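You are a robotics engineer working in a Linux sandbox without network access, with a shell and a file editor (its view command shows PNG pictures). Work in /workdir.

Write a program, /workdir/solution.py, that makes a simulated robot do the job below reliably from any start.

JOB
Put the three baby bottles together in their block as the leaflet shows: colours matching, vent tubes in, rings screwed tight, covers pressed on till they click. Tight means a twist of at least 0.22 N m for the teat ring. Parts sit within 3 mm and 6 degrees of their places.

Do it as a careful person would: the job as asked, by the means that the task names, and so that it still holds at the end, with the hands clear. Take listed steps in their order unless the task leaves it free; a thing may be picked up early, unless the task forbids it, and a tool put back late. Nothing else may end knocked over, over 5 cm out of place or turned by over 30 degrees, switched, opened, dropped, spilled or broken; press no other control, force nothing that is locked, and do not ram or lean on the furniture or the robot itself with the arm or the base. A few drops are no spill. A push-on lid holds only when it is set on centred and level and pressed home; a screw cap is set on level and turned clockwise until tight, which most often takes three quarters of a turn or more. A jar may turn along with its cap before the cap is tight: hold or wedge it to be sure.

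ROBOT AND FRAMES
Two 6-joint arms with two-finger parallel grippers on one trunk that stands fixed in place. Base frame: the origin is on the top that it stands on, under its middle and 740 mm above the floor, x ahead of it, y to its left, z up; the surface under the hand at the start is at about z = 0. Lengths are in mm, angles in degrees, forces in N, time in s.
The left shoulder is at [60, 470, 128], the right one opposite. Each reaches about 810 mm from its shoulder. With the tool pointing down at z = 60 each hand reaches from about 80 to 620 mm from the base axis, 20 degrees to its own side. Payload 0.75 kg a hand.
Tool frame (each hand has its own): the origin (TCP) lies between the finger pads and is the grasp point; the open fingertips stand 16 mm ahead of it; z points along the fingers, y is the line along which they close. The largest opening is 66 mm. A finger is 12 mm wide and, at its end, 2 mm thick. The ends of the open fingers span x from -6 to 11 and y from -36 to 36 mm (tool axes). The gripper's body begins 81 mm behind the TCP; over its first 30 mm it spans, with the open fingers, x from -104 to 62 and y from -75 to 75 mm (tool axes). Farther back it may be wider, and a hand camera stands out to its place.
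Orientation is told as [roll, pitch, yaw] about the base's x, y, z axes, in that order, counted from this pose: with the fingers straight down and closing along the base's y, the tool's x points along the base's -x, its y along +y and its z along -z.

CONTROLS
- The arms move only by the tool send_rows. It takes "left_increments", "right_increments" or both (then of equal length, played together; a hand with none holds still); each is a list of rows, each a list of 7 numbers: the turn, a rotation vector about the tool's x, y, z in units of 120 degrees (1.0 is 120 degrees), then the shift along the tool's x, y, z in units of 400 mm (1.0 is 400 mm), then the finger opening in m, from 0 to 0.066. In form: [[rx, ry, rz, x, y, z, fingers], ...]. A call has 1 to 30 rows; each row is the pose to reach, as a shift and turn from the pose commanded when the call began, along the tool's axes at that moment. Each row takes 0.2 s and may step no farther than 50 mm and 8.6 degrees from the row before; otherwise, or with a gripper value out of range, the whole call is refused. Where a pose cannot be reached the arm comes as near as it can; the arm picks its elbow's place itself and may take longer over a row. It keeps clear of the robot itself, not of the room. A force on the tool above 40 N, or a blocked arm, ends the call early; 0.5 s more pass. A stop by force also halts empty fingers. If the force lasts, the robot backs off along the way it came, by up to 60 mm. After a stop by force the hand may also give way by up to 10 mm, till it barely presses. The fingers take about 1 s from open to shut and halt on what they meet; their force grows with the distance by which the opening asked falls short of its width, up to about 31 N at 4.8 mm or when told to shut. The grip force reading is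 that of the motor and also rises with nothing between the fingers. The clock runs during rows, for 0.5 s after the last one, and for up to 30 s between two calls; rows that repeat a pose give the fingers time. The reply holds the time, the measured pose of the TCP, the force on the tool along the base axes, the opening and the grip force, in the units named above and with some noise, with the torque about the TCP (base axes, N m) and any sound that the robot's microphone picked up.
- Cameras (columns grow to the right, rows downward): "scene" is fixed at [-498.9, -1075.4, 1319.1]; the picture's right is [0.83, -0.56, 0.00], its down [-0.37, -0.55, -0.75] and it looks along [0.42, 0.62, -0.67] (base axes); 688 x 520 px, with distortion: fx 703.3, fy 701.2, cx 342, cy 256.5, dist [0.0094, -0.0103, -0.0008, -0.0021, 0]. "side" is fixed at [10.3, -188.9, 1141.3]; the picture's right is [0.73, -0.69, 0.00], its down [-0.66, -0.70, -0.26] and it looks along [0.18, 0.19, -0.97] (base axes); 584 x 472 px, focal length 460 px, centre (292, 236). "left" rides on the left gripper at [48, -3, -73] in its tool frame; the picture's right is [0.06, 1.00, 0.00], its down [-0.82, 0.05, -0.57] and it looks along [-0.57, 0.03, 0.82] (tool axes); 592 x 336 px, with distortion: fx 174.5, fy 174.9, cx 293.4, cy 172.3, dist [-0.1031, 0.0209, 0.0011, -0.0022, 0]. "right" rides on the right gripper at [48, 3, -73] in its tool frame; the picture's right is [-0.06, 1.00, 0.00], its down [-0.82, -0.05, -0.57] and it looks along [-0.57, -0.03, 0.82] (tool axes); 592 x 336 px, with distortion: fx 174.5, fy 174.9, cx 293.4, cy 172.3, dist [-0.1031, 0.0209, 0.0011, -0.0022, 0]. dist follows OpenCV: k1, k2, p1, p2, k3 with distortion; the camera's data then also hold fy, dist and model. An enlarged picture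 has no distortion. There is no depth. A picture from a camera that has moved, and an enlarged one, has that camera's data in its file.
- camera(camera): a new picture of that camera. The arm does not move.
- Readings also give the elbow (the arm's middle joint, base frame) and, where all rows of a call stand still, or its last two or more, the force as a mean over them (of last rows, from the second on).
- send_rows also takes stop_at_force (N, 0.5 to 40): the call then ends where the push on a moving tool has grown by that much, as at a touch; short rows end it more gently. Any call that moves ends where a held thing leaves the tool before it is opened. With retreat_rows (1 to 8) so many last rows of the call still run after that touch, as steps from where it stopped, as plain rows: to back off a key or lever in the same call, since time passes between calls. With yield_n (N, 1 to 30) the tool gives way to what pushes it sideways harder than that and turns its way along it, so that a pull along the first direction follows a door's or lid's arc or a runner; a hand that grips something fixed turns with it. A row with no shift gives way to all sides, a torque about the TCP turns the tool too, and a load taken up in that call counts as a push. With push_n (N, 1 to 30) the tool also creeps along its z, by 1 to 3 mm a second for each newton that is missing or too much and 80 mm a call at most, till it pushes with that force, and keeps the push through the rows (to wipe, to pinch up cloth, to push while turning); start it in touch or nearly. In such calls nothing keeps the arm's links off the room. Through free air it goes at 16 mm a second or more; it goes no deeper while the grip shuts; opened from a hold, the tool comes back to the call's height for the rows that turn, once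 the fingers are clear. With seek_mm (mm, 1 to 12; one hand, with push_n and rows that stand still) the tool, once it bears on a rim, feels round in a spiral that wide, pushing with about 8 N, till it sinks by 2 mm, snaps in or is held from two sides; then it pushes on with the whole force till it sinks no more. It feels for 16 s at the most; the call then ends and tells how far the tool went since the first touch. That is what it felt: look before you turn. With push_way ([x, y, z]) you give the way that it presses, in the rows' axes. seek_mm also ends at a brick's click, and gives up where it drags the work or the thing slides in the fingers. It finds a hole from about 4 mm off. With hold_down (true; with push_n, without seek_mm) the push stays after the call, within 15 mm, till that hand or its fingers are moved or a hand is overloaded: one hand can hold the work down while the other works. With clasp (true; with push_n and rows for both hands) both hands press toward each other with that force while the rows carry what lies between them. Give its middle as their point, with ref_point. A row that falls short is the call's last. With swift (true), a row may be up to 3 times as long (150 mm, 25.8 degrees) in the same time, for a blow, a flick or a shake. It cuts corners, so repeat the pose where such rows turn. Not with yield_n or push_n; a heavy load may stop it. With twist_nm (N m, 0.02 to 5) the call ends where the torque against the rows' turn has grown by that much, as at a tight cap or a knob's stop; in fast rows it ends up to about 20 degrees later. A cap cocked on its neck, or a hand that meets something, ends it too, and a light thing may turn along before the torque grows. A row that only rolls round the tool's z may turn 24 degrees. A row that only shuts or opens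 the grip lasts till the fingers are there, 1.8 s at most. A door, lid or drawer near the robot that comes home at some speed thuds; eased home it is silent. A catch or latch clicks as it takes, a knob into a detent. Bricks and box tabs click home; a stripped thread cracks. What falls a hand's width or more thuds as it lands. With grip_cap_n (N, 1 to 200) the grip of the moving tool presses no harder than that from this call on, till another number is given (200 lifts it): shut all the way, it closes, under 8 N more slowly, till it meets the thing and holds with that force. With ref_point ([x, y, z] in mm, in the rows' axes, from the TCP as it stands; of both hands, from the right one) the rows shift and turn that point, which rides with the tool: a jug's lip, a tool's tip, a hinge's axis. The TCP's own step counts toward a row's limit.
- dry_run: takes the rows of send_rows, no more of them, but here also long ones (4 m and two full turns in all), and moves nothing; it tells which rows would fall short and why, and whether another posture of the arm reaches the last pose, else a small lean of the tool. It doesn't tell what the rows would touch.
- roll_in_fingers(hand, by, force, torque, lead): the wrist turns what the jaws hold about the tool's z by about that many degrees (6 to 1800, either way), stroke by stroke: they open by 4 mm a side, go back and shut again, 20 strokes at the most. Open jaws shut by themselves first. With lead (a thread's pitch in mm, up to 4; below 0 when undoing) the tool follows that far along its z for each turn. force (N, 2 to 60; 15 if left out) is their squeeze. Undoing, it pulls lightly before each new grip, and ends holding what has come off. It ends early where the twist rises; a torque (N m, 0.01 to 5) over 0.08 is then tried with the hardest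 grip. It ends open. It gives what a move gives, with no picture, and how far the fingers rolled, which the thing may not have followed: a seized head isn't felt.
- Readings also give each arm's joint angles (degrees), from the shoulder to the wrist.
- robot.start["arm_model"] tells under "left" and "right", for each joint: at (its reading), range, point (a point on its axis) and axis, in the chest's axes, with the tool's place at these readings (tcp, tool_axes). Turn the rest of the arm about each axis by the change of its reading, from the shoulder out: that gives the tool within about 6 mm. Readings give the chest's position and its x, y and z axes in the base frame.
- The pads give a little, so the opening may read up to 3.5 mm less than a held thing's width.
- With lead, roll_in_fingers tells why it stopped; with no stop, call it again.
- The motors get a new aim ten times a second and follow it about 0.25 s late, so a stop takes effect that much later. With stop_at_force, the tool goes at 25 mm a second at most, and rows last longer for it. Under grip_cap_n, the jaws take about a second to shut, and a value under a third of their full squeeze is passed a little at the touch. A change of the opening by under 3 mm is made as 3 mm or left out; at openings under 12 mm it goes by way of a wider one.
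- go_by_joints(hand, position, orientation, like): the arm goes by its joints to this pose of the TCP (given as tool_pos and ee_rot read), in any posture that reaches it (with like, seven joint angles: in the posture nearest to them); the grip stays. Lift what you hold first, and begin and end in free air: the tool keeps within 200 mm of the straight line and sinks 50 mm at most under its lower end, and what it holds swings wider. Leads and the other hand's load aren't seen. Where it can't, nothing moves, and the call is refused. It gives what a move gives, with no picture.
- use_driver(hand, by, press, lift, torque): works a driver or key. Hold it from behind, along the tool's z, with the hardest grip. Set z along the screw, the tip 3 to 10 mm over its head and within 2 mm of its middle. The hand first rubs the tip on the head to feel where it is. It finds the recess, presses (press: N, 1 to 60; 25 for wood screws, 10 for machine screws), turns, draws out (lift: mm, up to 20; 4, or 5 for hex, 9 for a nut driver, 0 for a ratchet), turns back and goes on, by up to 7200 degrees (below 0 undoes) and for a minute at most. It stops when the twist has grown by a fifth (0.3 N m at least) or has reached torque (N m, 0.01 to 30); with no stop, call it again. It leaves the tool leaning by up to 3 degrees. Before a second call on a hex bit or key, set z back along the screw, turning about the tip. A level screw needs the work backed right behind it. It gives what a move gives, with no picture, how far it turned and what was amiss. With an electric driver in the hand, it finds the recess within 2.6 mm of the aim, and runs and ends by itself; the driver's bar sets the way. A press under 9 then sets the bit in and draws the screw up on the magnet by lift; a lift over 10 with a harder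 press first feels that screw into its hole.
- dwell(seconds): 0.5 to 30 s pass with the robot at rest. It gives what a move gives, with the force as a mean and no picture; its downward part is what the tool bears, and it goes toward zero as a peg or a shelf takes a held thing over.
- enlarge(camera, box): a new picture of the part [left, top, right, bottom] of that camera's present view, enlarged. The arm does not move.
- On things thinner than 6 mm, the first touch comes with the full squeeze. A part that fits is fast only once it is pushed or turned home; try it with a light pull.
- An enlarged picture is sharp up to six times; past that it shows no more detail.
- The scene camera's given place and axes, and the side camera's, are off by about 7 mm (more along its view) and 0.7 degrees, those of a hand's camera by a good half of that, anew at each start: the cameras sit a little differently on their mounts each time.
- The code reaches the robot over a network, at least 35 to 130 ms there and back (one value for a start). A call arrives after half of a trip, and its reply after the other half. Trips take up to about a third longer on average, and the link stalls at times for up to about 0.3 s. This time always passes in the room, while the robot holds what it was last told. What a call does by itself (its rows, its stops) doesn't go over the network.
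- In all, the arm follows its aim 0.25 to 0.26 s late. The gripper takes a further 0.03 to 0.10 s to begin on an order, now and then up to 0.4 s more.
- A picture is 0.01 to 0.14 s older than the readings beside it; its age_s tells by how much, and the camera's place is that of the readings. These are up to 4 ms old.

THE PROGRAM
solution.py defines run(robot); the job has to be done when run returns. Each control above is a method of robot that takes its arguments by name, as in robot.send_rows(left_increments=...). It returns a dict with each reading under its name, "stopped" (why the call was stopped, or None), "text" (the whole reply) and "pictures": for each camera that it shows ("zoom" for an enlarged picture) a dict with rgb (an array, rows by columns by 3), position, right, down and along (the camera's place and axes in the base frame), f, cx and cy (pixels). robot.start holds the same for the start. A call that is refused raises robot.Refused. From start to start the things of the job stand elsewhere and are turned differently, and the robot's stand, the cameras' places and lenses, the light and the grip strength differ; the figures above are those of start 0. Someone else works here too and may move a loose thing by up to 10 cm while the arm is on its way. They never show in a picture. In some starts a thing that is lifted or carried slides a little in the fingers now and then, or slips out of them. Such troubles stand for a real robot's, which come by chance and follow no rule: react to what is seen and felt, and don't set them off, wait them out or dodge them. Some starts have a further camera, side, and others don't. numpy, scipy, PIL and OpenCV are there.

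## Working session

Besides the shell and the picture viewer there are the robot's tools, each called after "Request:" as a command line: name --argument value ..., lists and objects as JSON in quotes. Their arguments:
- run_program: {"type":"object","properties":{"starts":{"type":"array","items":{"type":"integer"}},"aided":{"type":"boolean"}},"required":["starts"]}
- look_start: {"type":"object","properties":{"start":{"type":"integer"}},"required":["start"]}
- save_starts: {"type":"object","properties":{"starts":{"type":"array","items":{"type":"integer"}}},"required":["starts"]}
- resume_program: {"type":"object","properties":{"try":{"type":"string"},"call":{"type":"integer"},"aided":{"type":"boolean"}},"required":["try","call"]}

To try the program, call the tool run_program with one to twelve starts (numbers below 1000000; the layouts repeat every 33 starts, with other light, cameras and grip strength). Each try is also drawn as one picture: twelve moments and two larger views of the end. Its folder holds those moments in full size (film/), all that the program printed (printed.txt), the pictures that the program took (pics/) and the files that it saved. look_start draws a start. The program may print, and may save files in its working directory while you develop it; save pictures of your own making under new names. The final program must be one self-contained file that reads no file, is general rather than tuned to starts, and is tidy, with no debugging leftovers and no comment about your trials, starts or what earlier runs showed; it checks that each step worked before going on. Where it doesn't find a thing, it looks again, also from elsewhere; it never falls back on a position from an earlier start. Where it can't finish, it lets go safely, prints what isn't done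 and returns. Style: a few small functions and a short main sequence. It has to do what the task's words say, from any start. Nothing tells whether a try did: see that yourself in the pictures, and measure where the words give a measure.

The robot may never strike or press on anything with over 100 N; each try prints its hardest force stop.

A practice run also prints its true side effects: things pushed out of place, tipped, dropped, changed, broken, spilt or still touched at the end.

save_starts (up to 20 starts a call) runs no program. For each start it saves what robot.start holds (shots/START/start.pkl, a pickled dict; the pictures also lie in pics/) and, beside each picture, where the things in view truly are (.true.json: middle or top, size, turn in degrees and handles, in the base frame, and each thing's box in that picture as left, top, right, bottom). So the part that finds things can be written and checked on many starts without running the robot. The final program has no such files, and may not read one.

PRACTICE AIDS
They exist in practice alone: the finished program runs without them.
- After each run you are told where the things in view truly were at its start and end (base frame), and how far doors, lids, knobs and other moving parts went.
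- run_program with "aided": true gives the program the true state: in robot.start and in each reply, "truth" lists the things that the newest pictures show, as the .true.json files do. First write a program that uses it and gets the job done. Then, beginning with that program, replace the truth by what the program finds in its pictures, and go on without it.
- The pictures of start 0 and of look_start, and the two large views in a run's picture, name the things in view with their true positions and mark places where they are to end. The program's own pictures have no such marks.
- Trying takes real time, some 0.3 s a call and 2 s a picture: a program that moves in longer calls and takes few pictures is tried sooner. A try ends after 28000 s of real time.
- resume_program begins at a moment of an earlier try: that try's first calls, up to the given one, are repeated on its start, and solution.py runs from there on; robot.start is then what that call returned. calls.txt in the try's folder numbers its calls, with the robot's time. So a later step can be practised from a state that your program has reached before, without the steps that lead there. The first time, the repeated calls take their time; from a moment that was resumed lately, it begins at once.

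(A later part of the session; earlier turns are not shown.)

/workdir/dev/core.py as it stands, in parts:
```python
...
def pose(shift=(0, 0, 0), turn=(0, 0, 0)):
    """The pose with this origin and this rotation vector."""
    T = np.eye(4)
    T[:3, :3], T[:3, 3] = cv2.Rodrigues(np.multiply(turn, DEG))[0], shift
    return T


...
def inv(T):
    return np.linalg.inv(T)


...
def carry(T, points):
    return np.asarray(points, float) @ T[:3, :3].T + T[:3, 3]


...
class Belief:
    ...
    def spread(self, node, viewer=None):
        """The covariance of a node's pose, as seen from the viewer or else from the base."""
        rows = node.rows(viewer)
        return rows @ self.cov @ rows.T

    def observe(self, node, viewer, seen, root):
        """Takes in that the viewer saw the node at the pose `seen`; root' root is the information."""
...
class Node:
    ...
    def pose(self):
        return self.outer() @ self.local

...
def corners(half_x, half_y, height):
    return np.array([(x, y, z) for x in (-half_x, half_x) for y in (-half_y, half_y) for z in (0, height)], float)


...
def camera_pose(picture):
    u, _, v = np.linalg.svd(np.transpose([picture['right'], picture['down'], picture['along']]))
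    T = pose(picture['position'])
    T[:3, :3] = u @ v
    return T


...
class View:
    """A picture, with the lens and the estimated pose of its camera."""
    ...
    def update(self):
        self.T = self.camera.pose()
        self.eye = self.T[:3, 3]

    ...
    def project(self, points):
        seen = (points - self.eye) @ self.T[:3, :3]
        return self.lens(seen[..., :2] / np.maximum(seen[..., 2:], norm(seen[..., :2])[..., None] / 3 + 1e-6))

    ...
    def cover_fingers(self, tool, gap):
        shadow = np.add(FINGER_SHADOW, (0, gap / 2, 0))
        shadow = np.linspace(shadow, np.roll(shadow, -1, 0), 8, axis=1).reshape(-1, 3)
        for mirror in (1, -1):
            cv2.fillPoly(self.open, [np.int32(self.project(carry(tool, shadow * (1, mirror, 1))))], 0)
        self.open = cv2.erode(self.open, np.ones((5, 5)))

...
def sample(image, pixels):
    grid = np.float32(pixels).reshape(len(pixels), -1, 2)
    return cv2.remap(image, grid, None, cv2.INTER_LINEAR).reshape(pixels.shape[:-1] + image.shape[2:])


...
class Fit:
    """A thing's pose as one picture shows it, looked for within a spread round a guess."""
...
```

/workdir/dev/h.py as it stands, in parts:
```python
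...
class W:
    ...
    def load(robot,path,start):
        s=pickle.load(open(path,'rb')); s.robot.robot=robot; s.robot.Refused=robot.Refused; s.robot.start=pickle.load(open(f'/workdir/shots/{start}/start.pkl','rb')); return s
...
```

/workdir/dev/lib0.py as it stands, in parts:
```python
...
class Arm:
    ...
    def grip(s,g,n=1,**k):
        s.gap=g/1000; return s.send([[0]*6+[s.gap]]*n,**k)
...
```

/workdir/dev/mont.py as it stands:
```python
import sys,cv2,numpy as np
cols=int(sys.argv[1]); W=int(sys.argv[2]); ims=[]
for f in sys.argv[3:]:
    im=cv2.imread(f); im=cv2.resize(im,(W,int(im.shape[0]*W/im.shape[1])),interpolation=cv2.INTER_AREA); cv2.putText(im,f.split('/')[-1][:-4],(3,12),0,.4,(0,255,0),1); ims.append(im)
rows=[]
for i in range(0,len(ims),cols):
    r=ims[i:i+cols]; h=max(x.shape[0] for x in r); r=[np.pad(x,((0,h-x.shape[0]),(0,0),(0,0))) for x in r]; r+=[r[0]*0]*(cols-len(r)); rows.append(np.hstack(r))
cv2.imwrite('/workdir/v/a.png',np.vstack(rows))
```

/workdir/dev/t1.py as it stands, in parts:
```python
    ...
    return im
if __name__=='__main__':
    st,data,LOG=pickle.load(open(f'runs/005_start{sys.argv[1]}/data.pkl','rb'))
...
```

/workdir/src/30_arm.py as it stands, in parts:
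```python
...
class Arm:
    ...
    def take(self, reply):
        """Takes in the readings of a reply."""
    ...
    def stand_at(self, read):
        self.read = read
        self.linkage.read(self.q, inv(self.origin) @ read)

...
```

```bash
cd /workdir/runs/017_start2; python3 /workdir/dev/mont.py 2 592 o_224* o_229* o_247* o_260*; cp /workdir/v/a.png /workdir/v/b.png; cd /workdir; cat > dev/t4.py <<'E'
from h import *
out=pickle.load(open('runs/017_start2/grip.pkl','rb')); ims=[]
for pic,T,q in out:
    v=View(pic,type('N',(),dict(pose=lambda x:camera_pose(pic)))(),np.float32(1)); im=(255*(pic['rgb'][:,:,::-1]/255)**.6).astype(np.uint8).copy()
    for z in(16,-14,-45,-81,-111):
        for P in([(0,-75,z),(0,75,z)],[(-104,0,z),(62,0,z)]):
            u=v.project(carry(T,P)); cv2.line(im,tuple(np.int32(u[0])),tuple(np.int32(u[1])),(0,0,255) if P[0][0]==0 else (0,255,0),1)
    ims.append(cv2.resize(im,(600,470)))
cv2.imwrite('v/a.png',np.vstack([np.hstack(ims[:2]),np.hstack(ims[2:])]))
E
python3 dev/t4.py
```

```text
(no output)
```

View /workdir/v/b.png

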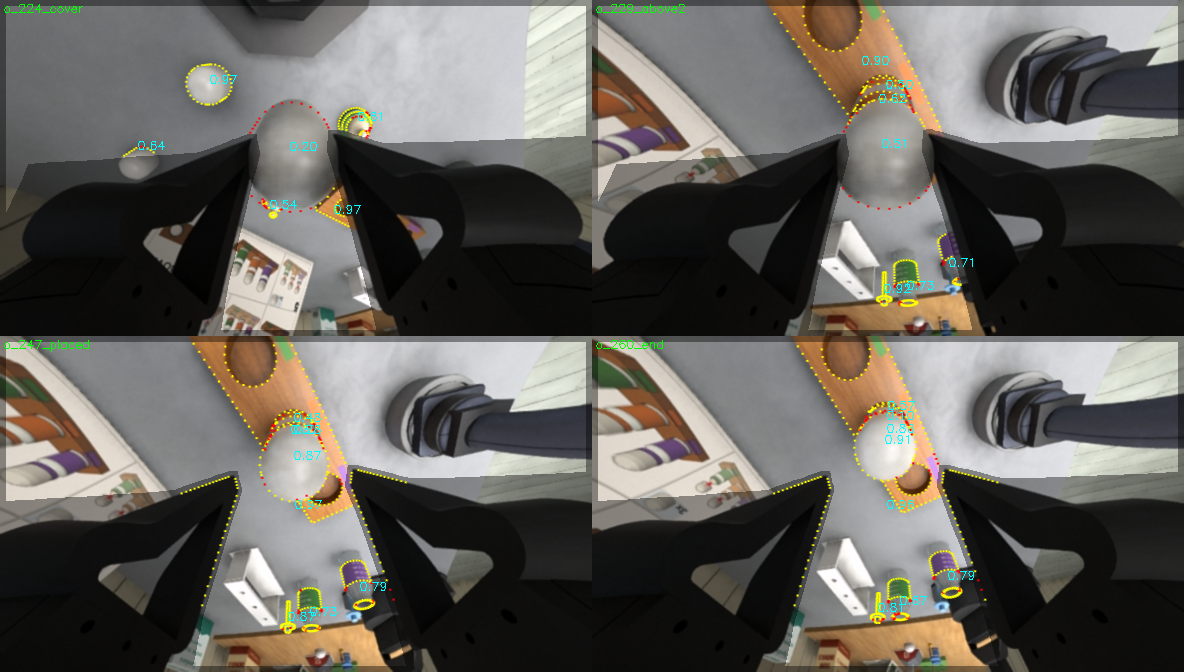

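View /workdir/v/a.png

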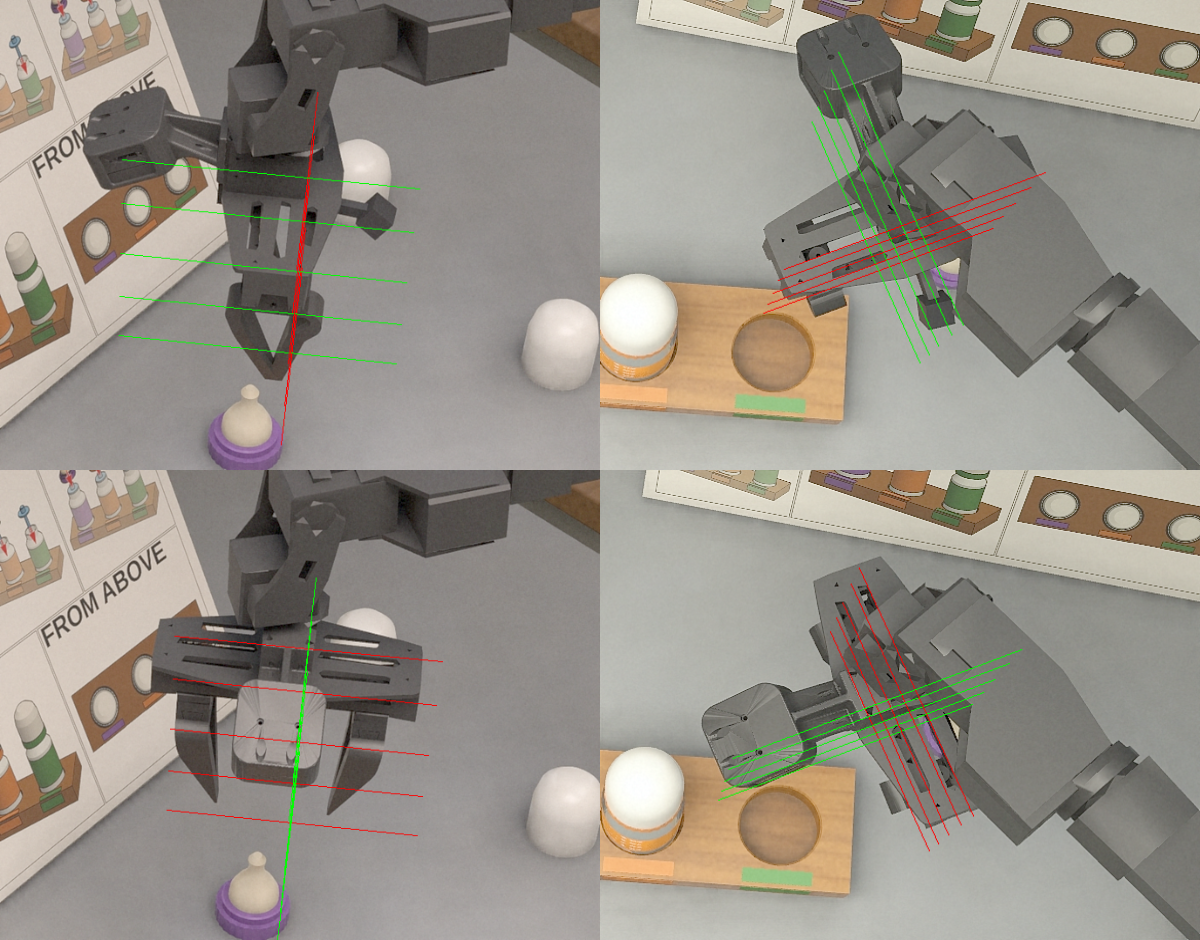

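```bash
cd /workdir; cat > dev/off.py <<'E'
from h import *
def replay(s,keys=('pic','zoom')):
    st,data,LOG=pickle.load(open(f'/workdir/runs/005_start{s}/data.pkl','rb'))
    w=W(type('R',(),dict(start=st,Refused=Exception))); b=w.b; views=[]
    for n,d in enumerate(data):
        a=w.arms[d['side']]; a.take(d['r']); a.stand_at(camera_pose(d['pic'])@inv(a.mount))
        for key in keys:
            v=View(d[key],a.camera,a.gains); a.fingers.gap=a.gap
            f=Fit(v,a.fingers,a.fingers.pose(),b.spread(a.fingers,a.camera),[])
            if f.share>.5: b.observe(a.fingers,a.camera,f.seen,f.root); v.update()
            v.cover_fingers(a.tool.pose(),a.gap)
            for t in w.things:
                f=Fit(v,t,t.pose(),b.spread(t,a.camera),[(o.kind,o.pose()) for o in w.things if o is not t])
                if f.share>.5 and f.met>15 and f.surprise<5: b.observe(t,a.camera,f.seen,f.root); v.update()
            v.maps={}; v.hsv=None; v.image=np.clip(v.image,0,255).astype(np.uint8); v.open=v.open.astype(np.uint8); v.camera=None; views.append(v)
    return st,views
if __name__=='__main__':
    pickle.dump({s:replay(s) for s in(4,5,23)},open('/workdir/v/views.pkl','wb'))
E
python3 dev/off.py; cat > dev/t5.py <<'E'
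from h import *
V=pickle.load(open('v/views.pkl','rb')); rows=[]
def lines(v,T,L,im,k,c0,col=(0,0,255)):
    for P in L:
        u=(v.project(carry(T,np.linspace(P[0],P[1],12)))-c0)*k; cv2.polylines(im,[np.int32(u*16)],False,col,1,cv2.LINE_AA,4)
def box(hx,hy,h):
    C=corners(hx,hy,h); return [(a,b) for i,a in enumerate(C) for b in C[:i] if (a!=b).sum()==1]
for name,dims in(('bottle leaflet',(210,96.5,265)),('tube stand',(100,35,84))):
    ims=[]
    for s,(st,views) in V.items():
        t=[t for t in st['truth'] if t['name']==name][0]; T=pose(np.array(t['centre'])*[1,1,0],(0,0,t['yaw'])); P=carry(T,np.random.uniform([-dims[0],-dims[1],0],dims,(200,3))); sc=[]
        for v in views: u=v.project(P); sc.append(sample(v.open,u).mean()**3*np.ptp(u,axis=0).min().clip(0,200))
        for i in np.argsort(sc)[::-1][[0,3]]:
            v=views[i]; u=v.project(carry(T,corners(*dims))).clip(0,[592,336]); c0=u.min(0)-5; k=min(400/(np.ptp(u[:,0])+10),300/(np.ptp(u[:,1])+10))
            im=cv2.warpAffine(v.image[:,:,::-1].copy(),np.array([[k,0,-k*c0[0]],[0,k,-k*c0[1]]]),(400,300),flags=cv2.INTER_CUBIC); lines(v,T,box(*dims),im,k,c0); ims.append(im)
    rows+=[np.hstack(ims[::2]),np.hstack(ims[1::2])]
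cv2.imwrite('v/a.png',np.vstack(rows))
E
python3 dev/t5.py
```

```text
(no output)
```

View /workdir/v/a.png

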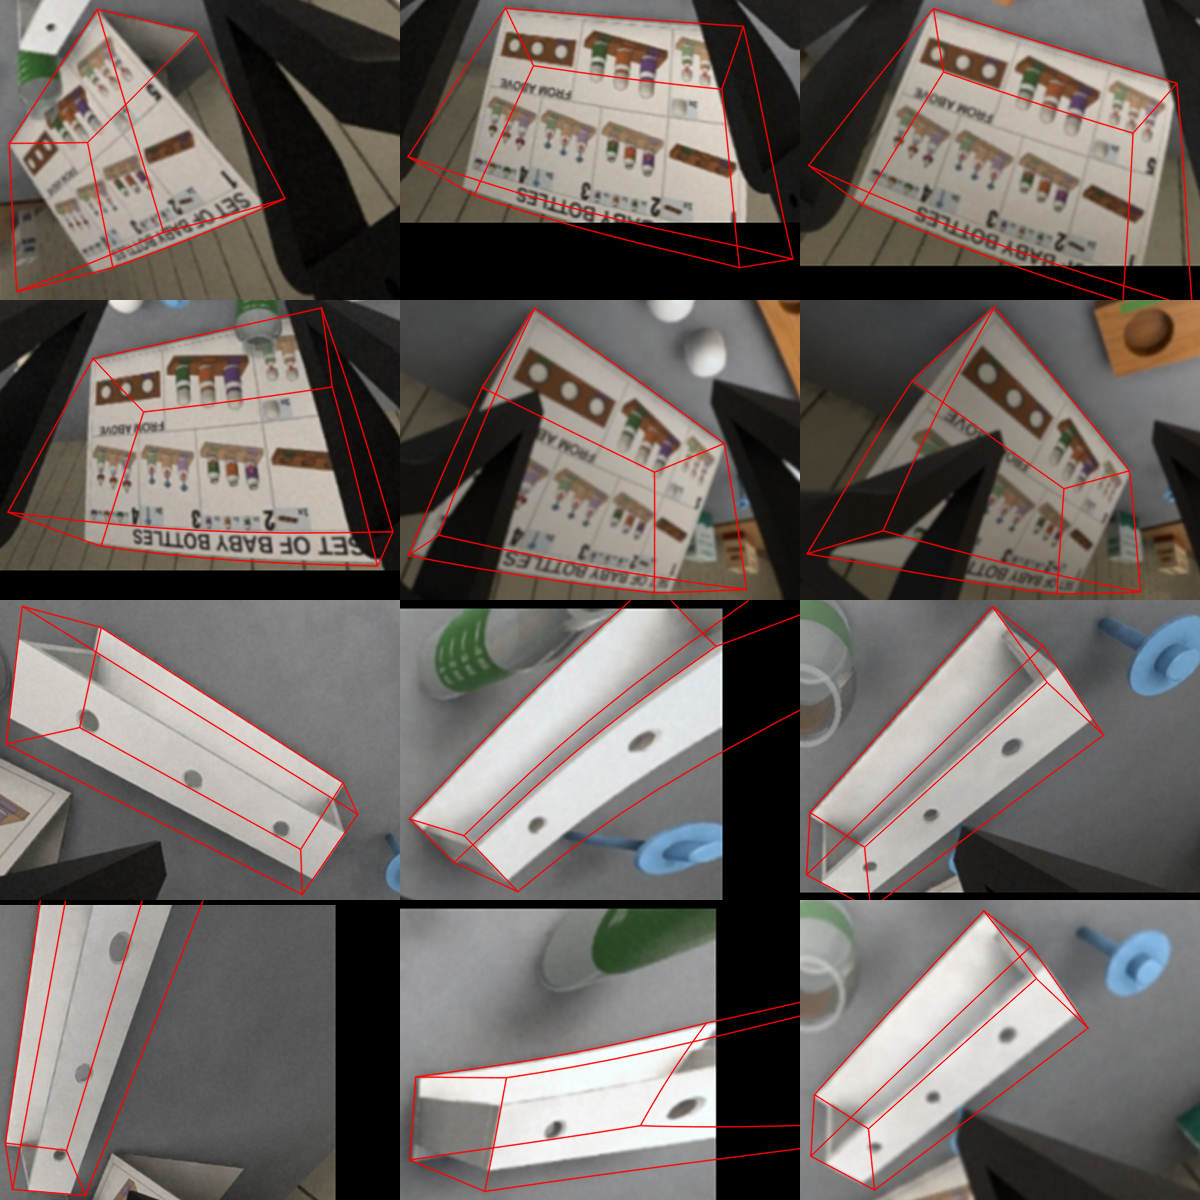

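```bash
cd /workdir; ls; ls dev src runs | head -80; cat build.sh; cat src/10_geom.py
```

```text
build.sh
dev
pics
runs
shots
solution.py
src
start0
v
dev:
__pycache__
ba.py
cal1.py
cal2.py
core.py
fing.py
fit0.py
fitdim.py
fric.py
fric2.py
fric3.py
fric4.py
geo.py
h.py
lib0.py
mont.py
off.py
summ.py
t1.py
t2.py
t3.py
t4.py
t5.py

runs:
003_start4
004_start4
005_start23
005_start4
005_start5
006_start4
007_start23
008_start23
008_start26
009_start2
010_start2
011_start2
012_start2
013_start2
014_start2
015_start2
016_start2
017_start2

src:
10_geom.py
20_vision.py
30_arm.py
#!/bin/bash
cd /workdir; cat src/[0-9]*.py > dev/core.py
"""Put three vented baby bottles together in their block.

Lengths are in mm and angles in degrees. A pose is a 4 x 4 matrix. The hand cameras feed one Kalman
filter that holds the poses of all parts together with the errors of both arms.
"""
import cv2
import numpy as np

DEG = np.pi / 180


# ---------------------------------------------------------------- geometry

def pose(shift=(0, 0, 0), turn=(0, 0, 0)):
    """The pose with this origin and this rotation vector."""
    T = np.eye(4)
    T[:3, :3], T[:3, 3] = cv2.Rodrigues(np.multiply(turn, DEG))[0], shift
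    return T


def spin(axis, angle):
    """Turns about the x, y or z axis (0, 1, 2), for one angle or an array of them."""
    angle = np.multiply(angle, DEG)
    T = np.zeros(angle.shape + (4, 4))
    i, j = (axis + 1) % 3, (axis + 2) % 3
    T[..., axis, axis] = T[..., 3, 3] = 1
    T[..., i, i] = T[..., j, j] = np.cos(angle)
    T[..., j, i], T[..., i, j] = np.sin(angle), -np.sin(angle)
    return T


def inv(T):
    return np.linalg.inv(T)


def norm(v):
    return np.linalg.norm(v, axis=-1)


def unit(v):
    return v / np.maximum(norm(v), 1e-9)[..., None]


def carry(T, points):
    return np.asarray(points, float) @ T[:3, :3].T + T[:3, 3]


def rotvec(T):
    return cv2.Rodrigues(np.ascontiguousarray(T[:3, :3]))[0].ravel() / DEG


def nudged(T, step):
    """T shifted by step[:3] and turned about its own origin by step[3:], along the outer axes."""
    moved = pose(turn=step[3:]) @ T
    moved[:3, 3] = T[:3, 3] + step[:3]
    return moved


def step_between(A, B):
    return np.r_[B[:3, 3] - A[:3, 3], rotvec(B[:3, :3] @ A[:3, :3].T)]


def lever(point):
    """Takes a small motion about the base origin to the same motion about this point."""
    x, y, z = np.multiply(point, DEG)
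    M = np.eye(6)
    M[:3, 3:] = [[0, z, -y], [-z, 0, x], [y, -x, 0]]
    return M


def aligned(T, axis):
    """T turned about its origin, the shortest way, till its z lies along the axis."""
    across = np.cross(T[:3, 2], axis)
    angle = np.arctan2(norm(across), T[:3, 2] @ axis) / DEG
    return nudged(T, np.r_[0, 0, 0, unit(across) * angle])


def tilt(T):
    return np.arccos(np.clip(T[2, 2], -1, 1)) / DEG


def circle(radius, z, count=48, x=0):
    a = np.linspace(0, 2 * np.pi, count, endpoint=False)
    return np.c_[x + radius * np.cos(a), radius * np.sin(a), np.full(count, z)]


# ---------------------------------------------------------------- kinematics

UP = np.array([0., 0, 1])
DOWN = np.diag([-1., 1, -1, 1])
UPPER_ARM, FOREARM, HAND = (59.55, 0, 300), 300, 199.7
LINKS = [(np.eye(4), 2), (np.eye(4), 1), (pose(UPPER_ARM, (0, -90, 0)), 1),
         (pose((FOREARM, 0, 0)), 0), (np.eye(4), 1), (np.eye(4), 0)]
TOOL = spin(1, -90) @ DOWN @ pose((0, 0, HAND))


def frames(q):
    """The frames of the six joints and of the tool, seen from the shoulder."""
    T, chain = np.eye(4), []
    for i, (link, axis) in enumerate(LINKS):
        T = T @ link @ spin(axis, q[..., i])
        chain.append(T)
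    return chain + [T @ TOOL]


def joints_for(T):
    """The joint angles for tool poses seen from the shoulder; NaN where they are out of reach."""
    x, y, z = np.moveaxis(T[..., :3, 3] - HAND * T[..., :3, 2], -1, 0)
    upper, crook = norm(UPPER_ARM), np.arctan2(UPPER_ARM[0], UPPER_ARM[2])
    cos = (x * x + y * y + z * z - upper ** 2 - FOREARM ** 2) / (2 * upper * FOREARM)
    bend = np.arccos(np.where(np.abs(cos) < 1, cos, np.nan))
    lean = np.arctan2(np.hypot(x, y), z) - np.arctan2(FOREARM * np.sin(bend), upper + FOREARM * cos)
    q = np.array([np.arctan2(y, x), lean - crook, bend + crook]) / DEG
    M = spin(1, 90 - q[1] - q[2]) @ spin(2, -q[0]) @ T @ inv(TOOL)
    wrist = np.array([np.arctan2(M[..., 1, 0], -M[..., 2, 0]), np.arccos(np.clip(M[..., 0, 0], -1, 1)),
                      np.arctan2(M[..., 0, 1], M[..., 0, 2])]) / DEG
    return np.moveaxis(np.concatenate([q, wrist]), 0, -1)


def joint_axes(q):
    """A point on each joint's axis and its direction, seen from the shoulder."""
    chain = frames(q)
    return (np.array([T[:3, 3] for T in chain[:6]]),
            np.array([T[:3, axis] for T, (_, axis) in zip(chain, LINKS)]))


def gravity_load(q):
    """How strongly the hand's weight turns each joint."""
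    points, axes = joint_axes(q)
    return (np.cross(carry(frames(q)[6], (0, 0, -130)) - points, -UP) * axes).sum(1) / 300


# ---------------------------------------------------------------- Kalman filter

class Belief:
    """The joint uncertainty of all estimated poses."""
    SIZE = 400

    def __init__(self):
        self.cov, self.nodes, self.used = np.zeros((self.SIZE, self.SIZE)), [], 0

    def enter(self, node, count):
        self.nodes.append(node)
        self.used += count
        return np.arange(self.used - count, self.used)

    def forget(self, slot, sigma, keep=0.0):
        """Lets these unknowns drift toward the given spread; with keep=0 they start afresh."""
        self.cov[slot] *= keep
        self.cov[:, slot] *= keep
        self.cov[slot, slot] += np.square(sigma) * (1 - keep ** 2)

    def loosen(self, slot, sigma):
        self.cov[slot, slot] += np.square(sigma)

    def spread(self, node, viewer=None):
        """The covariance of a node's pose, as seen from the viewer or else from the base."""
        rows = node.rows(viewer)
        return rows @ self.cov @ rows.T

    def observe(self, node, viewer, seen, root):
        """Takes in that the viewer saw the node at the pose `seen`; root' root is the information."""
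        total = np.zeros(self.SIZE)
        for _ in range(3):
            rows = root @ node.rows(viewer)
            miss = root @ step_between(node.pose(), viewer.pose() @ seen) + rows @ total
            shared = self.cov @ rows.T
            gain = shared @ inv(rows @ shared + np.eye(6))
            step = gain @ miss - total
            total += step
            for each in self.nodes:
                each.nudge(step[each.slot])
        self.cov -= gain @ shared.T
        self.cov = (self.cov + self.cov.T) / 2


class Node:
    """An estimated pose that rides on a parent node, or on the base if it has none."""

    def __init__(self, belief, parent, local, sigma):
        self.belief, self.slot = belief, belief.enter(self, len(sigma))
        self.attach(parent, local, sigma)

    def attach(self, parent, local, sigma):
        self.parent, self.local = parent, local
        self.belief.forget(self.slot, sigma)

    def outer(self):
        return self.parent.pose() if self.parent else np.eye(4)

    def pose(self):
        return self.outer() @ self.local

    def place(self):
        return self.pose()[:3, 3]

    def nudge(self, step):
        self.local = nudged(self.local, step)

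    def own_motions(self):
        return lever(-self.place()) @ np.kron(np.eye(2), self.outer()[:3, :3])

    def motions(self):
        """How each unknown moves this node, about the base origin."""
        J = self.parent.motions() if self.parent else np.zeros((6, Belief.SIZE))
        J[:, self.slot] = self.own_motions()
        return J

    def rows(self, viewer):
        return lever(self.place()) @ (self.motions() - (viewer.motions() if viewer else 0))


class Thing(Node):
    """A part, with its kind and colour."""

    def __init__(self, belief, kind, colour, parent, local, sigma):
        super().__init__(belief, parent, local, sigma)
        self.kind, self.colour = kind, colour


class Linkage(Node):
    """An arm's joints, each with an unknown offset and an unknown sag under its load."""

    def __init__(self, belief, shoulder):
        super().__init__(belief, shoulder, np.eye(4), [.8, .8, .8, 1.8, 1.8, 2, 0, .4, .6, .5, .5, 0])
        self.errors = np.zeros(12)

    def read(self, q, tool):
        self.q, self.load = q, gravity_load(q)
        self.rest = inv(frames(q)[6]) @ tool
        self.nudge(0)

    def error(self, load):
        return self.errors[:6] + self.errors[6:] * load

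    def nudge(self, step):
        self.errors += step
        self.true_q = self.q + self.error(self.load)
        self.local = frames(self.true_q)[6] @ self.rest

    def own_motions(self):
        points, axes = joint_axes(self.true_q)
        points, axes = carry(self.outer(), points), axes @ self.outer()[:3, :3].T
        J = np.c_[np.cross(points, axes) * DEG, axes].T
        return np.c_[J, J * self.load]
```

```bash
cd /workdir; cat src/20_vision.py
```

```text
# ---------------------------------------------------------------- what the parts look like

POCKETS, POCKET_RADIUS, POCKET_FLOOR = (-95, 0, 95), 28.5, 8
BLOCK = (145, 45, 30)

# Colour classes: hue, its tolerance, least saturation.
HUES = dict(green=(112, 35, .25), purple=(275, 35, .22), orange=(22, 16, .45), wood=(27, 16, .42),
            blue=(205, 25, .18), cream=(40, 22, .12))
COLOURS = ('green', 'orange', 'purple')

# Round parts, as (radius, height) profiles: pieces whose silhouettes show, each with the colour inside.
SILHOUETTES = dict(
    bottle=[('own', [(27.2, 30), (27.2, 78)])],
    tube=[('blue', [(3.8, 1), (3.8, 70)]), ('blue', [(18, 70.5), (18, 73.2)]),
          ('blue', [(7, 73), (7, 84), (6, 85)])],
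    ring=[('own', [(24.8, 0), (24.8, 12)]), ('own', [(22, 12), (22, 18)]),
          ('cream', [(5, 47), (6, 49.3), (3, 53)])],
    cover=[('white', [(24.6, 0), (24.8, 28), (21.6, 40.3), (12.1, 48.6), (2, 49)])])
# Circles that show as edges: colour outside, radius, height.
RIMS = dict(bottle=[('own', 27.2, 78), ('any', 18.5, 112), ('any', 15.7, 112)], ring=[('own', 17, 18)])
# Opaque cylinders: radius, bottom, top.
OPAQUE = dict(bottle=[(27, 30, 78)], tube=[(4, 0, 70), (18, 70.5, 73), (7, 73, 85)],
              ring=[(24.5, 0, 12), (21.7, 12, 18), (16.5, 18, 26), (13, 26, 33), (8, 33, 39), (5, 39, 52)],
              cover=[(24.5, 0, 33), (20, 33, 43), (10, 43, 48)])
# One finger in the tool frame, y counted from its pad: edges with their outward side, and its shadow.
FINGER_EDGES = [((8.1, 1.9, 15.9), (14.2, 14.7, -14), (1, .3, .3), 14),
                ((8.1, -.1, 15.9), (-1.7, -.1, 15.9), (0, -1, .3), 4),
                ((-1.7, -.1, 15.9), (-23.45, 5.9, -45), (-.3, -1, 0), 16)]
FINGER_SHADOW = [(9, 1.5, 17), (15.5, 14, -14), (17.5, 15, -18), (17.5, 90, -18), (-20, 90, -60),
                 (-38, 8, -70), (-23.45, 5, -45), (-1.7, -.7, 17), (9, -.7, 17)]


def corners(half_x, half_y, height):
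    return np.array([(x, y, z) for x in (-half_x, half_x) for y in (-half_y, half_y) for z in (0, height)], float)


def silhouette(points, eye):
    along = unit(points.mean(0) - eye)
    right = unit(np.cross(along, (.1, .9, .3)))
    flat = (points - eye) @ np.array([right, np.cross(along, right)]).T / ((points - eye) @ along)[:, None]
    return points[cv2.convexHull(np.float32(flat * 1000), returnPoints=False)[:, 0]]


def along_loop(loop, eye, count):
    """Evenly spaced points on a closed line, and the directions that lead out of it as the eye sees it."""
    closed = np.vstack([loop, loop[:1]])
    way = np.r_[0, np.cumsum(norm(np.diff(closed, axis=0)))]
    at = (np.arange(count) + .5) / count * way[-1] + np.array([[0], [.3], [-.3]])
    points, ahead, behind = np.stack([np.interp(at, way, c, period=way[-1]) for c in closed.T], -1)
    out = unit(np.cross(ahead - behind, points - eye))
    return points, out * np.sign(((points - loop.mean(0)) * out).sum(1))[:, None]


def finger_outline(gap, eye):
    pieces = []
    for mirror in np.array([(1, 1, 1), (1, -1, 1)]):
        for start, end, side, count in FINGER_EDGES:
            points = (np.linspace(start, end, count + 2)[1:-1] + (0, gap / 2, 0)) * mirror
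            out = unit(np.cross(points[1] - points[0], points - eye))
            pieces.append(('finger', points, out * np.sign(out @ (side * mirror))[:, None]))
    return pieces


def outline(thing, eye):
    """The edges that a thing shows to an eye, in its own frame: (colour class, points, outward directions)."""
    if thing.kind == 'fingers':
        return finger_outline(thing.gap, eye)
    if thing.kind == 'block':
        return [('wood', *along_loop(silhouette(corners(*BLOCK), eye), eye, 90))] + [
            ('hole', *along_loop(circle(POCKET_RADIUS, BLOCK[2], x=x), eye, 24)) for x in POCKETS]
    pieces = []
    for colour, profile in SILHOUETTES[thing.kind]:
        loop = silhouette(np.vstack([circle(r, z) for r, z in profile]), eye)
        points, out = along_loop(loop, eye, 40 if np.ptp(loop, axis=0).max() > 25 else 14)
        inside = blocks_view(thing.kind, np.eye(4), 2 * (points + 1.5 * out) - eye, eye)
        pieces += [(colour, points[~inside], out[~inside]), ('faint', points[inside], out[inside])]
    for colour, radius, z in RIMS.get(thing.kind, []):
        points, out = along_loop(circle(radius, z), eye, 24)
        pieces.append((colour, points, -out))
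    if thing.kind == 'bottle':
        for i, (colour, points, out) in enumerate(pieces[:3]):
            near = (points[:, :2] @ eye[:2] > 660) | (np.abs(points[:, 2] - 54) < 23)
            pieces[i] = colour, points[near], out[near]
    return [(thing.colour if colour == 'own' else colour, points, out) for colour, points, out in pieces]


def blocks_view(kind, T, points, eye):
    """Which of these points a thing of this kind at this pose hides from the eye."""
    start, way = carry(inv(T), points), (eye - points) @ T[:3, :3] + 1e-9
    if kind == 'block':
        box = corners(*np.subtract(BLOCK, 1))
        a, b = (box[0] - start) / way, (box[-1] - start) / way
        return np.maximum(np.minimum(a, b).max(1), 0) < np.maximum(a, b).min(1)
    hidden = np.zeros(len(points), bool)
    closest = -(start[:, :2] * way[:, :2]).sum(1) / (way[:, :2] ** 2).sum(1)
    for radius, bottom, top in OPAQUE.get(kind, []):
        a, b = (bottom + .5 - start[:, 2]) / way[:, 2], (top - .5 - start[:, 2]) / way[:, 2]
        a, b = np.maximum(np.minimum(a, b), 0), np.minimum(np.maximum(a, b), 1)
        hidden |= (a < b) & (norm(start[:, :2] + np.clip(closest, a, b)[:, None] * way[:, :2]) < radius - 1)
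    return hidden


# ---------------------------------------------------------------- pictures

def camera_pose(picture):
    u, _, v = np.linalg.svd(np.transpose([picture['right'], picture['down'], picture['along']]))
    T = pose(picture['position'])
    T[:3, :3] = u @ v
    return T


def white_balance(rgb):
    """The gains that make the commonest near-neutral colour grey."""
    pixels = rgb[::4, ::4].reshape(-1, 3) + 1.
    pixels = pixels[(pixels.mean(1) > 60) & (pixels.max(1) < 245)]
    cast, tint = np.zeros(2), np.log(pixels[:, [0, 2]] / pixels[:, [1]])
    for width in (.25, .15, .1, .06, .06):
        weight = np.exp(-(norm(tint - cast) / width) ** 2 / 2)
        cast = weight @ tint / max(weight.sum(), 1e-9)
    return np.float32(np.exp([-cast[0], 0, -cast[1]]))


def ramp(value, low, high):
    return np.clip((value - low) / (high - low), 0, 1)


class View:
    """A picture, with the lens and the estimated pose of its camera."""

    def __init__(self, picture, camera, gains):
        self.camera, self.maps = camera, {}
        self.focal = np.array([picture['f'], picture.get('fy', picture['f'])])
        self.centre = np.array([picture['cx'], picture['cy']]) - .5
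        self.dist = picture.get('dist', np.zeros(5))
        self.image = cv2.GaussianBlur(picture['rgb'] * gains, (0, 0), .7)
        self.hsv = cv2.split(cv2.cvtColor(self.image, cv2.COLOR_RGB2HSV))
        self.open = np.pad(np.ones(np.subtract(self.image.shape[:2], 8), np.float32), 4)
        self.update()

    def update(self):
        self.T = self.camera.pose()
        self.eye = self.T[:3, 3]

    def lens(self, flat):
        (x, y), (k1, k2, p1, p2, k3) = np.moveaxis(flat, -1, 0), self.dist
        r = x * x + y * y
        scale = 1 + r * (k1 + r * (k2 + r * k3))
        bent = x * scale + 2 * p1 * x * y + p2 * (r + 2 * x * x), y * scale + p1 * (r + 2 * y * y) + 2 * p2 * x * y
        return np.stack(bent, -1) * self.focal + self.centre

    def project(self, points):
        seen = (points - self.eye) @ self.T[:3, :3]
        return self.lens(seen[..., :2] / np.maximum(seen[..., 2:], norm(seen[..., :2])[..., None] / 3 + 1e-6))

    def on_level(self, pixels, z):
        """The points at height z that these pixels show."""
        flat = np.zeros(np.shape(pixels))
        for _ in range(15):
            flat += (pixels - self.lens(flat)) / self.focal
        rays = np.c_[flat, np.ones(len(flat))] @ self.T[:3, :3].T
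        return self.eye + rays * (z - self.eye[2]) / np.minimum(rays[:, 2:], -1e-3)

    def cover_fingers(self, tool, gap):
        shadow = np.add(FINGER_SHADOW, (0, gap / 2, 0))
        shadow = np.linspace(shadow, np.roll(shadow, -1, 0), 8, axis=1).reshape(-1, 3)
        for mirror in (1, -1):
            cv2.fillPoly(self.open, [np.int32(self.project(carry(tool, shadow * (1, mirror, 1))))], 0)
        self.open = cv2.erode(self.open, np.ones((5, 5)))

    def share(self, colour):
        """How far each pixel belongs to a colour class, from 0 to 1."""
        if colour not in self.maps:
            hue, saturation, value = self.hsv
            if colour == 'white':
                self.maps[colour] = ramp(saturation, .25, .17) * ramp(value, 50, 70)
            else:
                middle, width, least = HUES[colour]
                self.maps[colour] = (ramp(np.abs(hue - middle), 1.25 * width, .75 * width)
                                     * ramp(saturation, .4 * least, 1.4 * least) * ramp(saturation * value, 6, 14))
        return self.maps[colour]


def sample(image, pixels):
    grid = np.float32(pixels).reshape(len(pixels), -1, 2)
    return cv2.remap(image, grid, None, cv2.INTER_LINEAR).reshape(pixels.shape[:-1] + image.shape[2:])


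# ---------------------------------------------------------------- fitting outlines to edges

SCATTER = np.random.default_rng(0).normal(size=(700, 6))


class Edges:
    """The visible outline of a thing at a trial pose, and the picture's edges across it."""

    def __init__(self, view, thing, T, others, reach):
        pieces = outline(thing, carry(inv(T), view.eye))
        points, out = carry(T, np.vstack([p[1] for p in pieces])), np.vstack([p[2] for p in pieces]) @ T[:3, :3].T
        piece = np.repeat(np.arange(len(pieces)), [len(p[1]) for p in pieces])
        shown = ~blocks_view(thing.kind, T, points, view.eye)
        self.whole = shown.sum()
        for kind, other in others:
            shown &= ~blocks_view(kind, other, points, view.eye)
        shown &= sample(view.open, view.project(points)) > .9
        points, out, self.piece = points[shown], out[shown], piece[shown]
        self.count = len(points)
        if self.count < 8:
            return
        self.pixels = view.project(points)
        slope = (view.project(points[:, None] + .1 * np.eye(3)) - self.pixels[:, None]) / .1
        tangent = unit(np.einsum('ni,nij->nj', np.cross(out, points - view.eye), slope))
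        self.normal = tangent[:, ::-1] * (1, -1)
        self.normal *= np.sign(np.einsum('ni,nij,nj->n', out, slope, self.normal))[:, None]
        pull = np.einsum('nij,nj->ni', slope, self.normal)
        self.rows = np.c_[pull, np.cross(points - T[:3, 3], pull) * DEG]
        self.scale = np.median(norm(pull))
        self.reach = int(reach(self.rows))
        self.scan(view, tangent, np.array([p[0] for p in pieces])[self.piece])

    def scan(self, view, tangent, colours):
        """Scores every pixel on each normal as the edge that is looked for."""
        line = self.pixels[:, None] + np.arange(-self.reach - 3, self.reach + 4)[:, None] * self.normal[:, None]
        rgb = sum(sample(view.image, line + k * tangent[:, None]) for k in (-1, 0, 1)) / 3
        change = (rgb[:, 3:-1] - rgb[:, 1:-3]) / 2
        strength, brighter = norm(change) / 3 ** .5, change.mean(2)[:, 1:-1] > 0
        before, here, after = strength[:, :-2], strength[:, 1:-1], strength[:, 2:]
        inner, outer = (lambda a: (a[:, :-6] + a[:, 1:-5]) / 2), (lambda a: (a[:, 6:] + a[:, 5:-1]) / 2)
        self.counted = colours != 'faint'
        fits = np.ones(here.shape) * np.where(self.counted, 1, .5)[:, None]
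        for colour in set(colours) - {'any', 'faint'}:
            k = colours == colour
            if colour == 'finger':
                dark, light = inner(rgb[k].max(2)), outer(rgb[k].max(2))
                fits[k] = brighter[k] * ramp(dark, 100, 80) * ramp((light + 5) / (dark + 5), 1.3, 2.3)
                continue
            share = sample(view.share('wood' if colour == 'hole' else colour), line[k])
            drop = ramp(inner(share) - outer(share), .05, .3)
            beyond = {'hole': brighter[k] * outer(share), 'white': np.maximum(~brighter[k], drop)}
            fits[k] = ramp(inner(share), .1, .4) * beyond.get(colour, np.maximum(drop, .3))
        self.offsets = np.arange(-self.reach, self.reach + 1) + (before - after) / np.minimum(
            2 * (before - 2 * here + after), -1e-6)
        self.score = fits * ((here >= after) & (here > before)) * ramp(np.sqrt(here), 1, 3.5) * (
            outer(rgb.max(2)) > 30)

    def search(self, spread):
        """The step, among many drawn from this spread, that brings the outline onto the most edges."""
        root, best = np.linalg.cholesky(spread), np.zeros(6)
        for width, blur in ((1.4, 3), (.5, 1.8), (.2, 1.1)):
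            gaps = np.arange(self.score.shape[1])[:, None] - np.arange(self.score.shape[1])
            field = np.pad((self.score[:, None] * np.exp(-(gaps / blur) ** 2 / 2)).max(2), ((0, 0), (1, 1)))
            trials = best + width * SCATTER
            at = np.clip(np.rint(trials @ (self.rows @ root).T).astype(int) + self.reach + 1, 0, field.shape[1] - 1)
            best = trials[np.argmax(field[np.arange(self.count), at].sum(1) - .3 * (trials ** 2).sum(1))]
        return root @ best

    def refine(self, step, prior, so_far):
        """Robust least squares from this step on; leaves the information and the share of edges met."""
        slack = .45 + .12 * self.scale
        bias = np.c_[np.eye(self.piece.max() + 1)[self.piece] * (.25 + .2 * self.scale),
                     self.normal * (.12 + .1 * self.scale)]
        rows, fitted = np.c_[self.rows, bias], np.r_[step, np.zeros(bias.shape[1])]
        stiff, start = np.eye(len(fitted)), np.r_[so_far, np.zeros(bias.shape[1])]
        stiff[:6, :6] = prior
        for width in slack * np.array([3, 2.2, 1.6, 1.6]):
            miss = self.offsets - (rows @ fitted)[:, None]
            vote = self.score * np.exp(-(miss / width) ** 2 / 2)
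            pick = np.arange(self.count), vote.argmax(1)
            weight = np.sqrt(self.score[pick]) * np.exp(-(miss[pick] / width) ** 2 / 2)
            info = rows.T @ (rows * weight[:, None]) / slack ** 2
            pull = rows.T @ (weight * np.where(weight > 0, self.offsets[pick], 0)) / slack ** 2
            fitted = np.linalg.solve(info + stiff, pull - stiff @ start)
        self.weight, self.left = weight, self.offsets[pick] - self.rows @ fitted[:6]
        shed = np.c_[np.eye(6), -info[:6, 6:] @ inv(info[6:, 6:] + stiff[6:, 6:])]
        self.info, self.pull = shed @ info[:, :6], shed @ pull
        return fitted[:6]


class Fit:
    """A thing's pose as one picture shows it, looked for within a spread round a guess."""

    def __init__(self, view, thing, guess, spread, others):
        spread = spread + np.diag([.2, .2, .2, .1, .1, .1]) ** 2
        wide = lambda rows: np.clip(3.5 * np.sqrt(((rows @ spread) * rows).sum(1).max()) + 3, 4, 30)
        self.T, self.met, self.share = guess, 0, 0
        for reach in (wide, lambda rows: 5, lambda rows: 4):
            self.edges = edges = Edges(view, thing, self.T, others, reach)
            self.count = edges.count
            if edges.count < 8:
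                return
            step = edges.search(spread) if reach is wide else np.zeros(6)
            step = edges.refine(step, inv(spread), step_between(guess, self.T))
            before, self.T = self.T, nudged(self.T, step)
        self.met = edges.weight[edges.counted].sum()
        self.share = self.met / max(edges.counted.sum(), 1)
        off = step_between(guess, self.T)
        self.surprise = np.sqrt(off @ inv(spread) @ off)
        values, vectors = np.linalg.eigh(edges.info)
        self.root = (vectors * np.sqrt(np.maximum(values, 0))).T
        weak = inv(spread) * .01
        self.seen = inv(view.T) @ nudged(before, np.linalg.solve(edges.info + weak, edges.pull + weak @ step))
```

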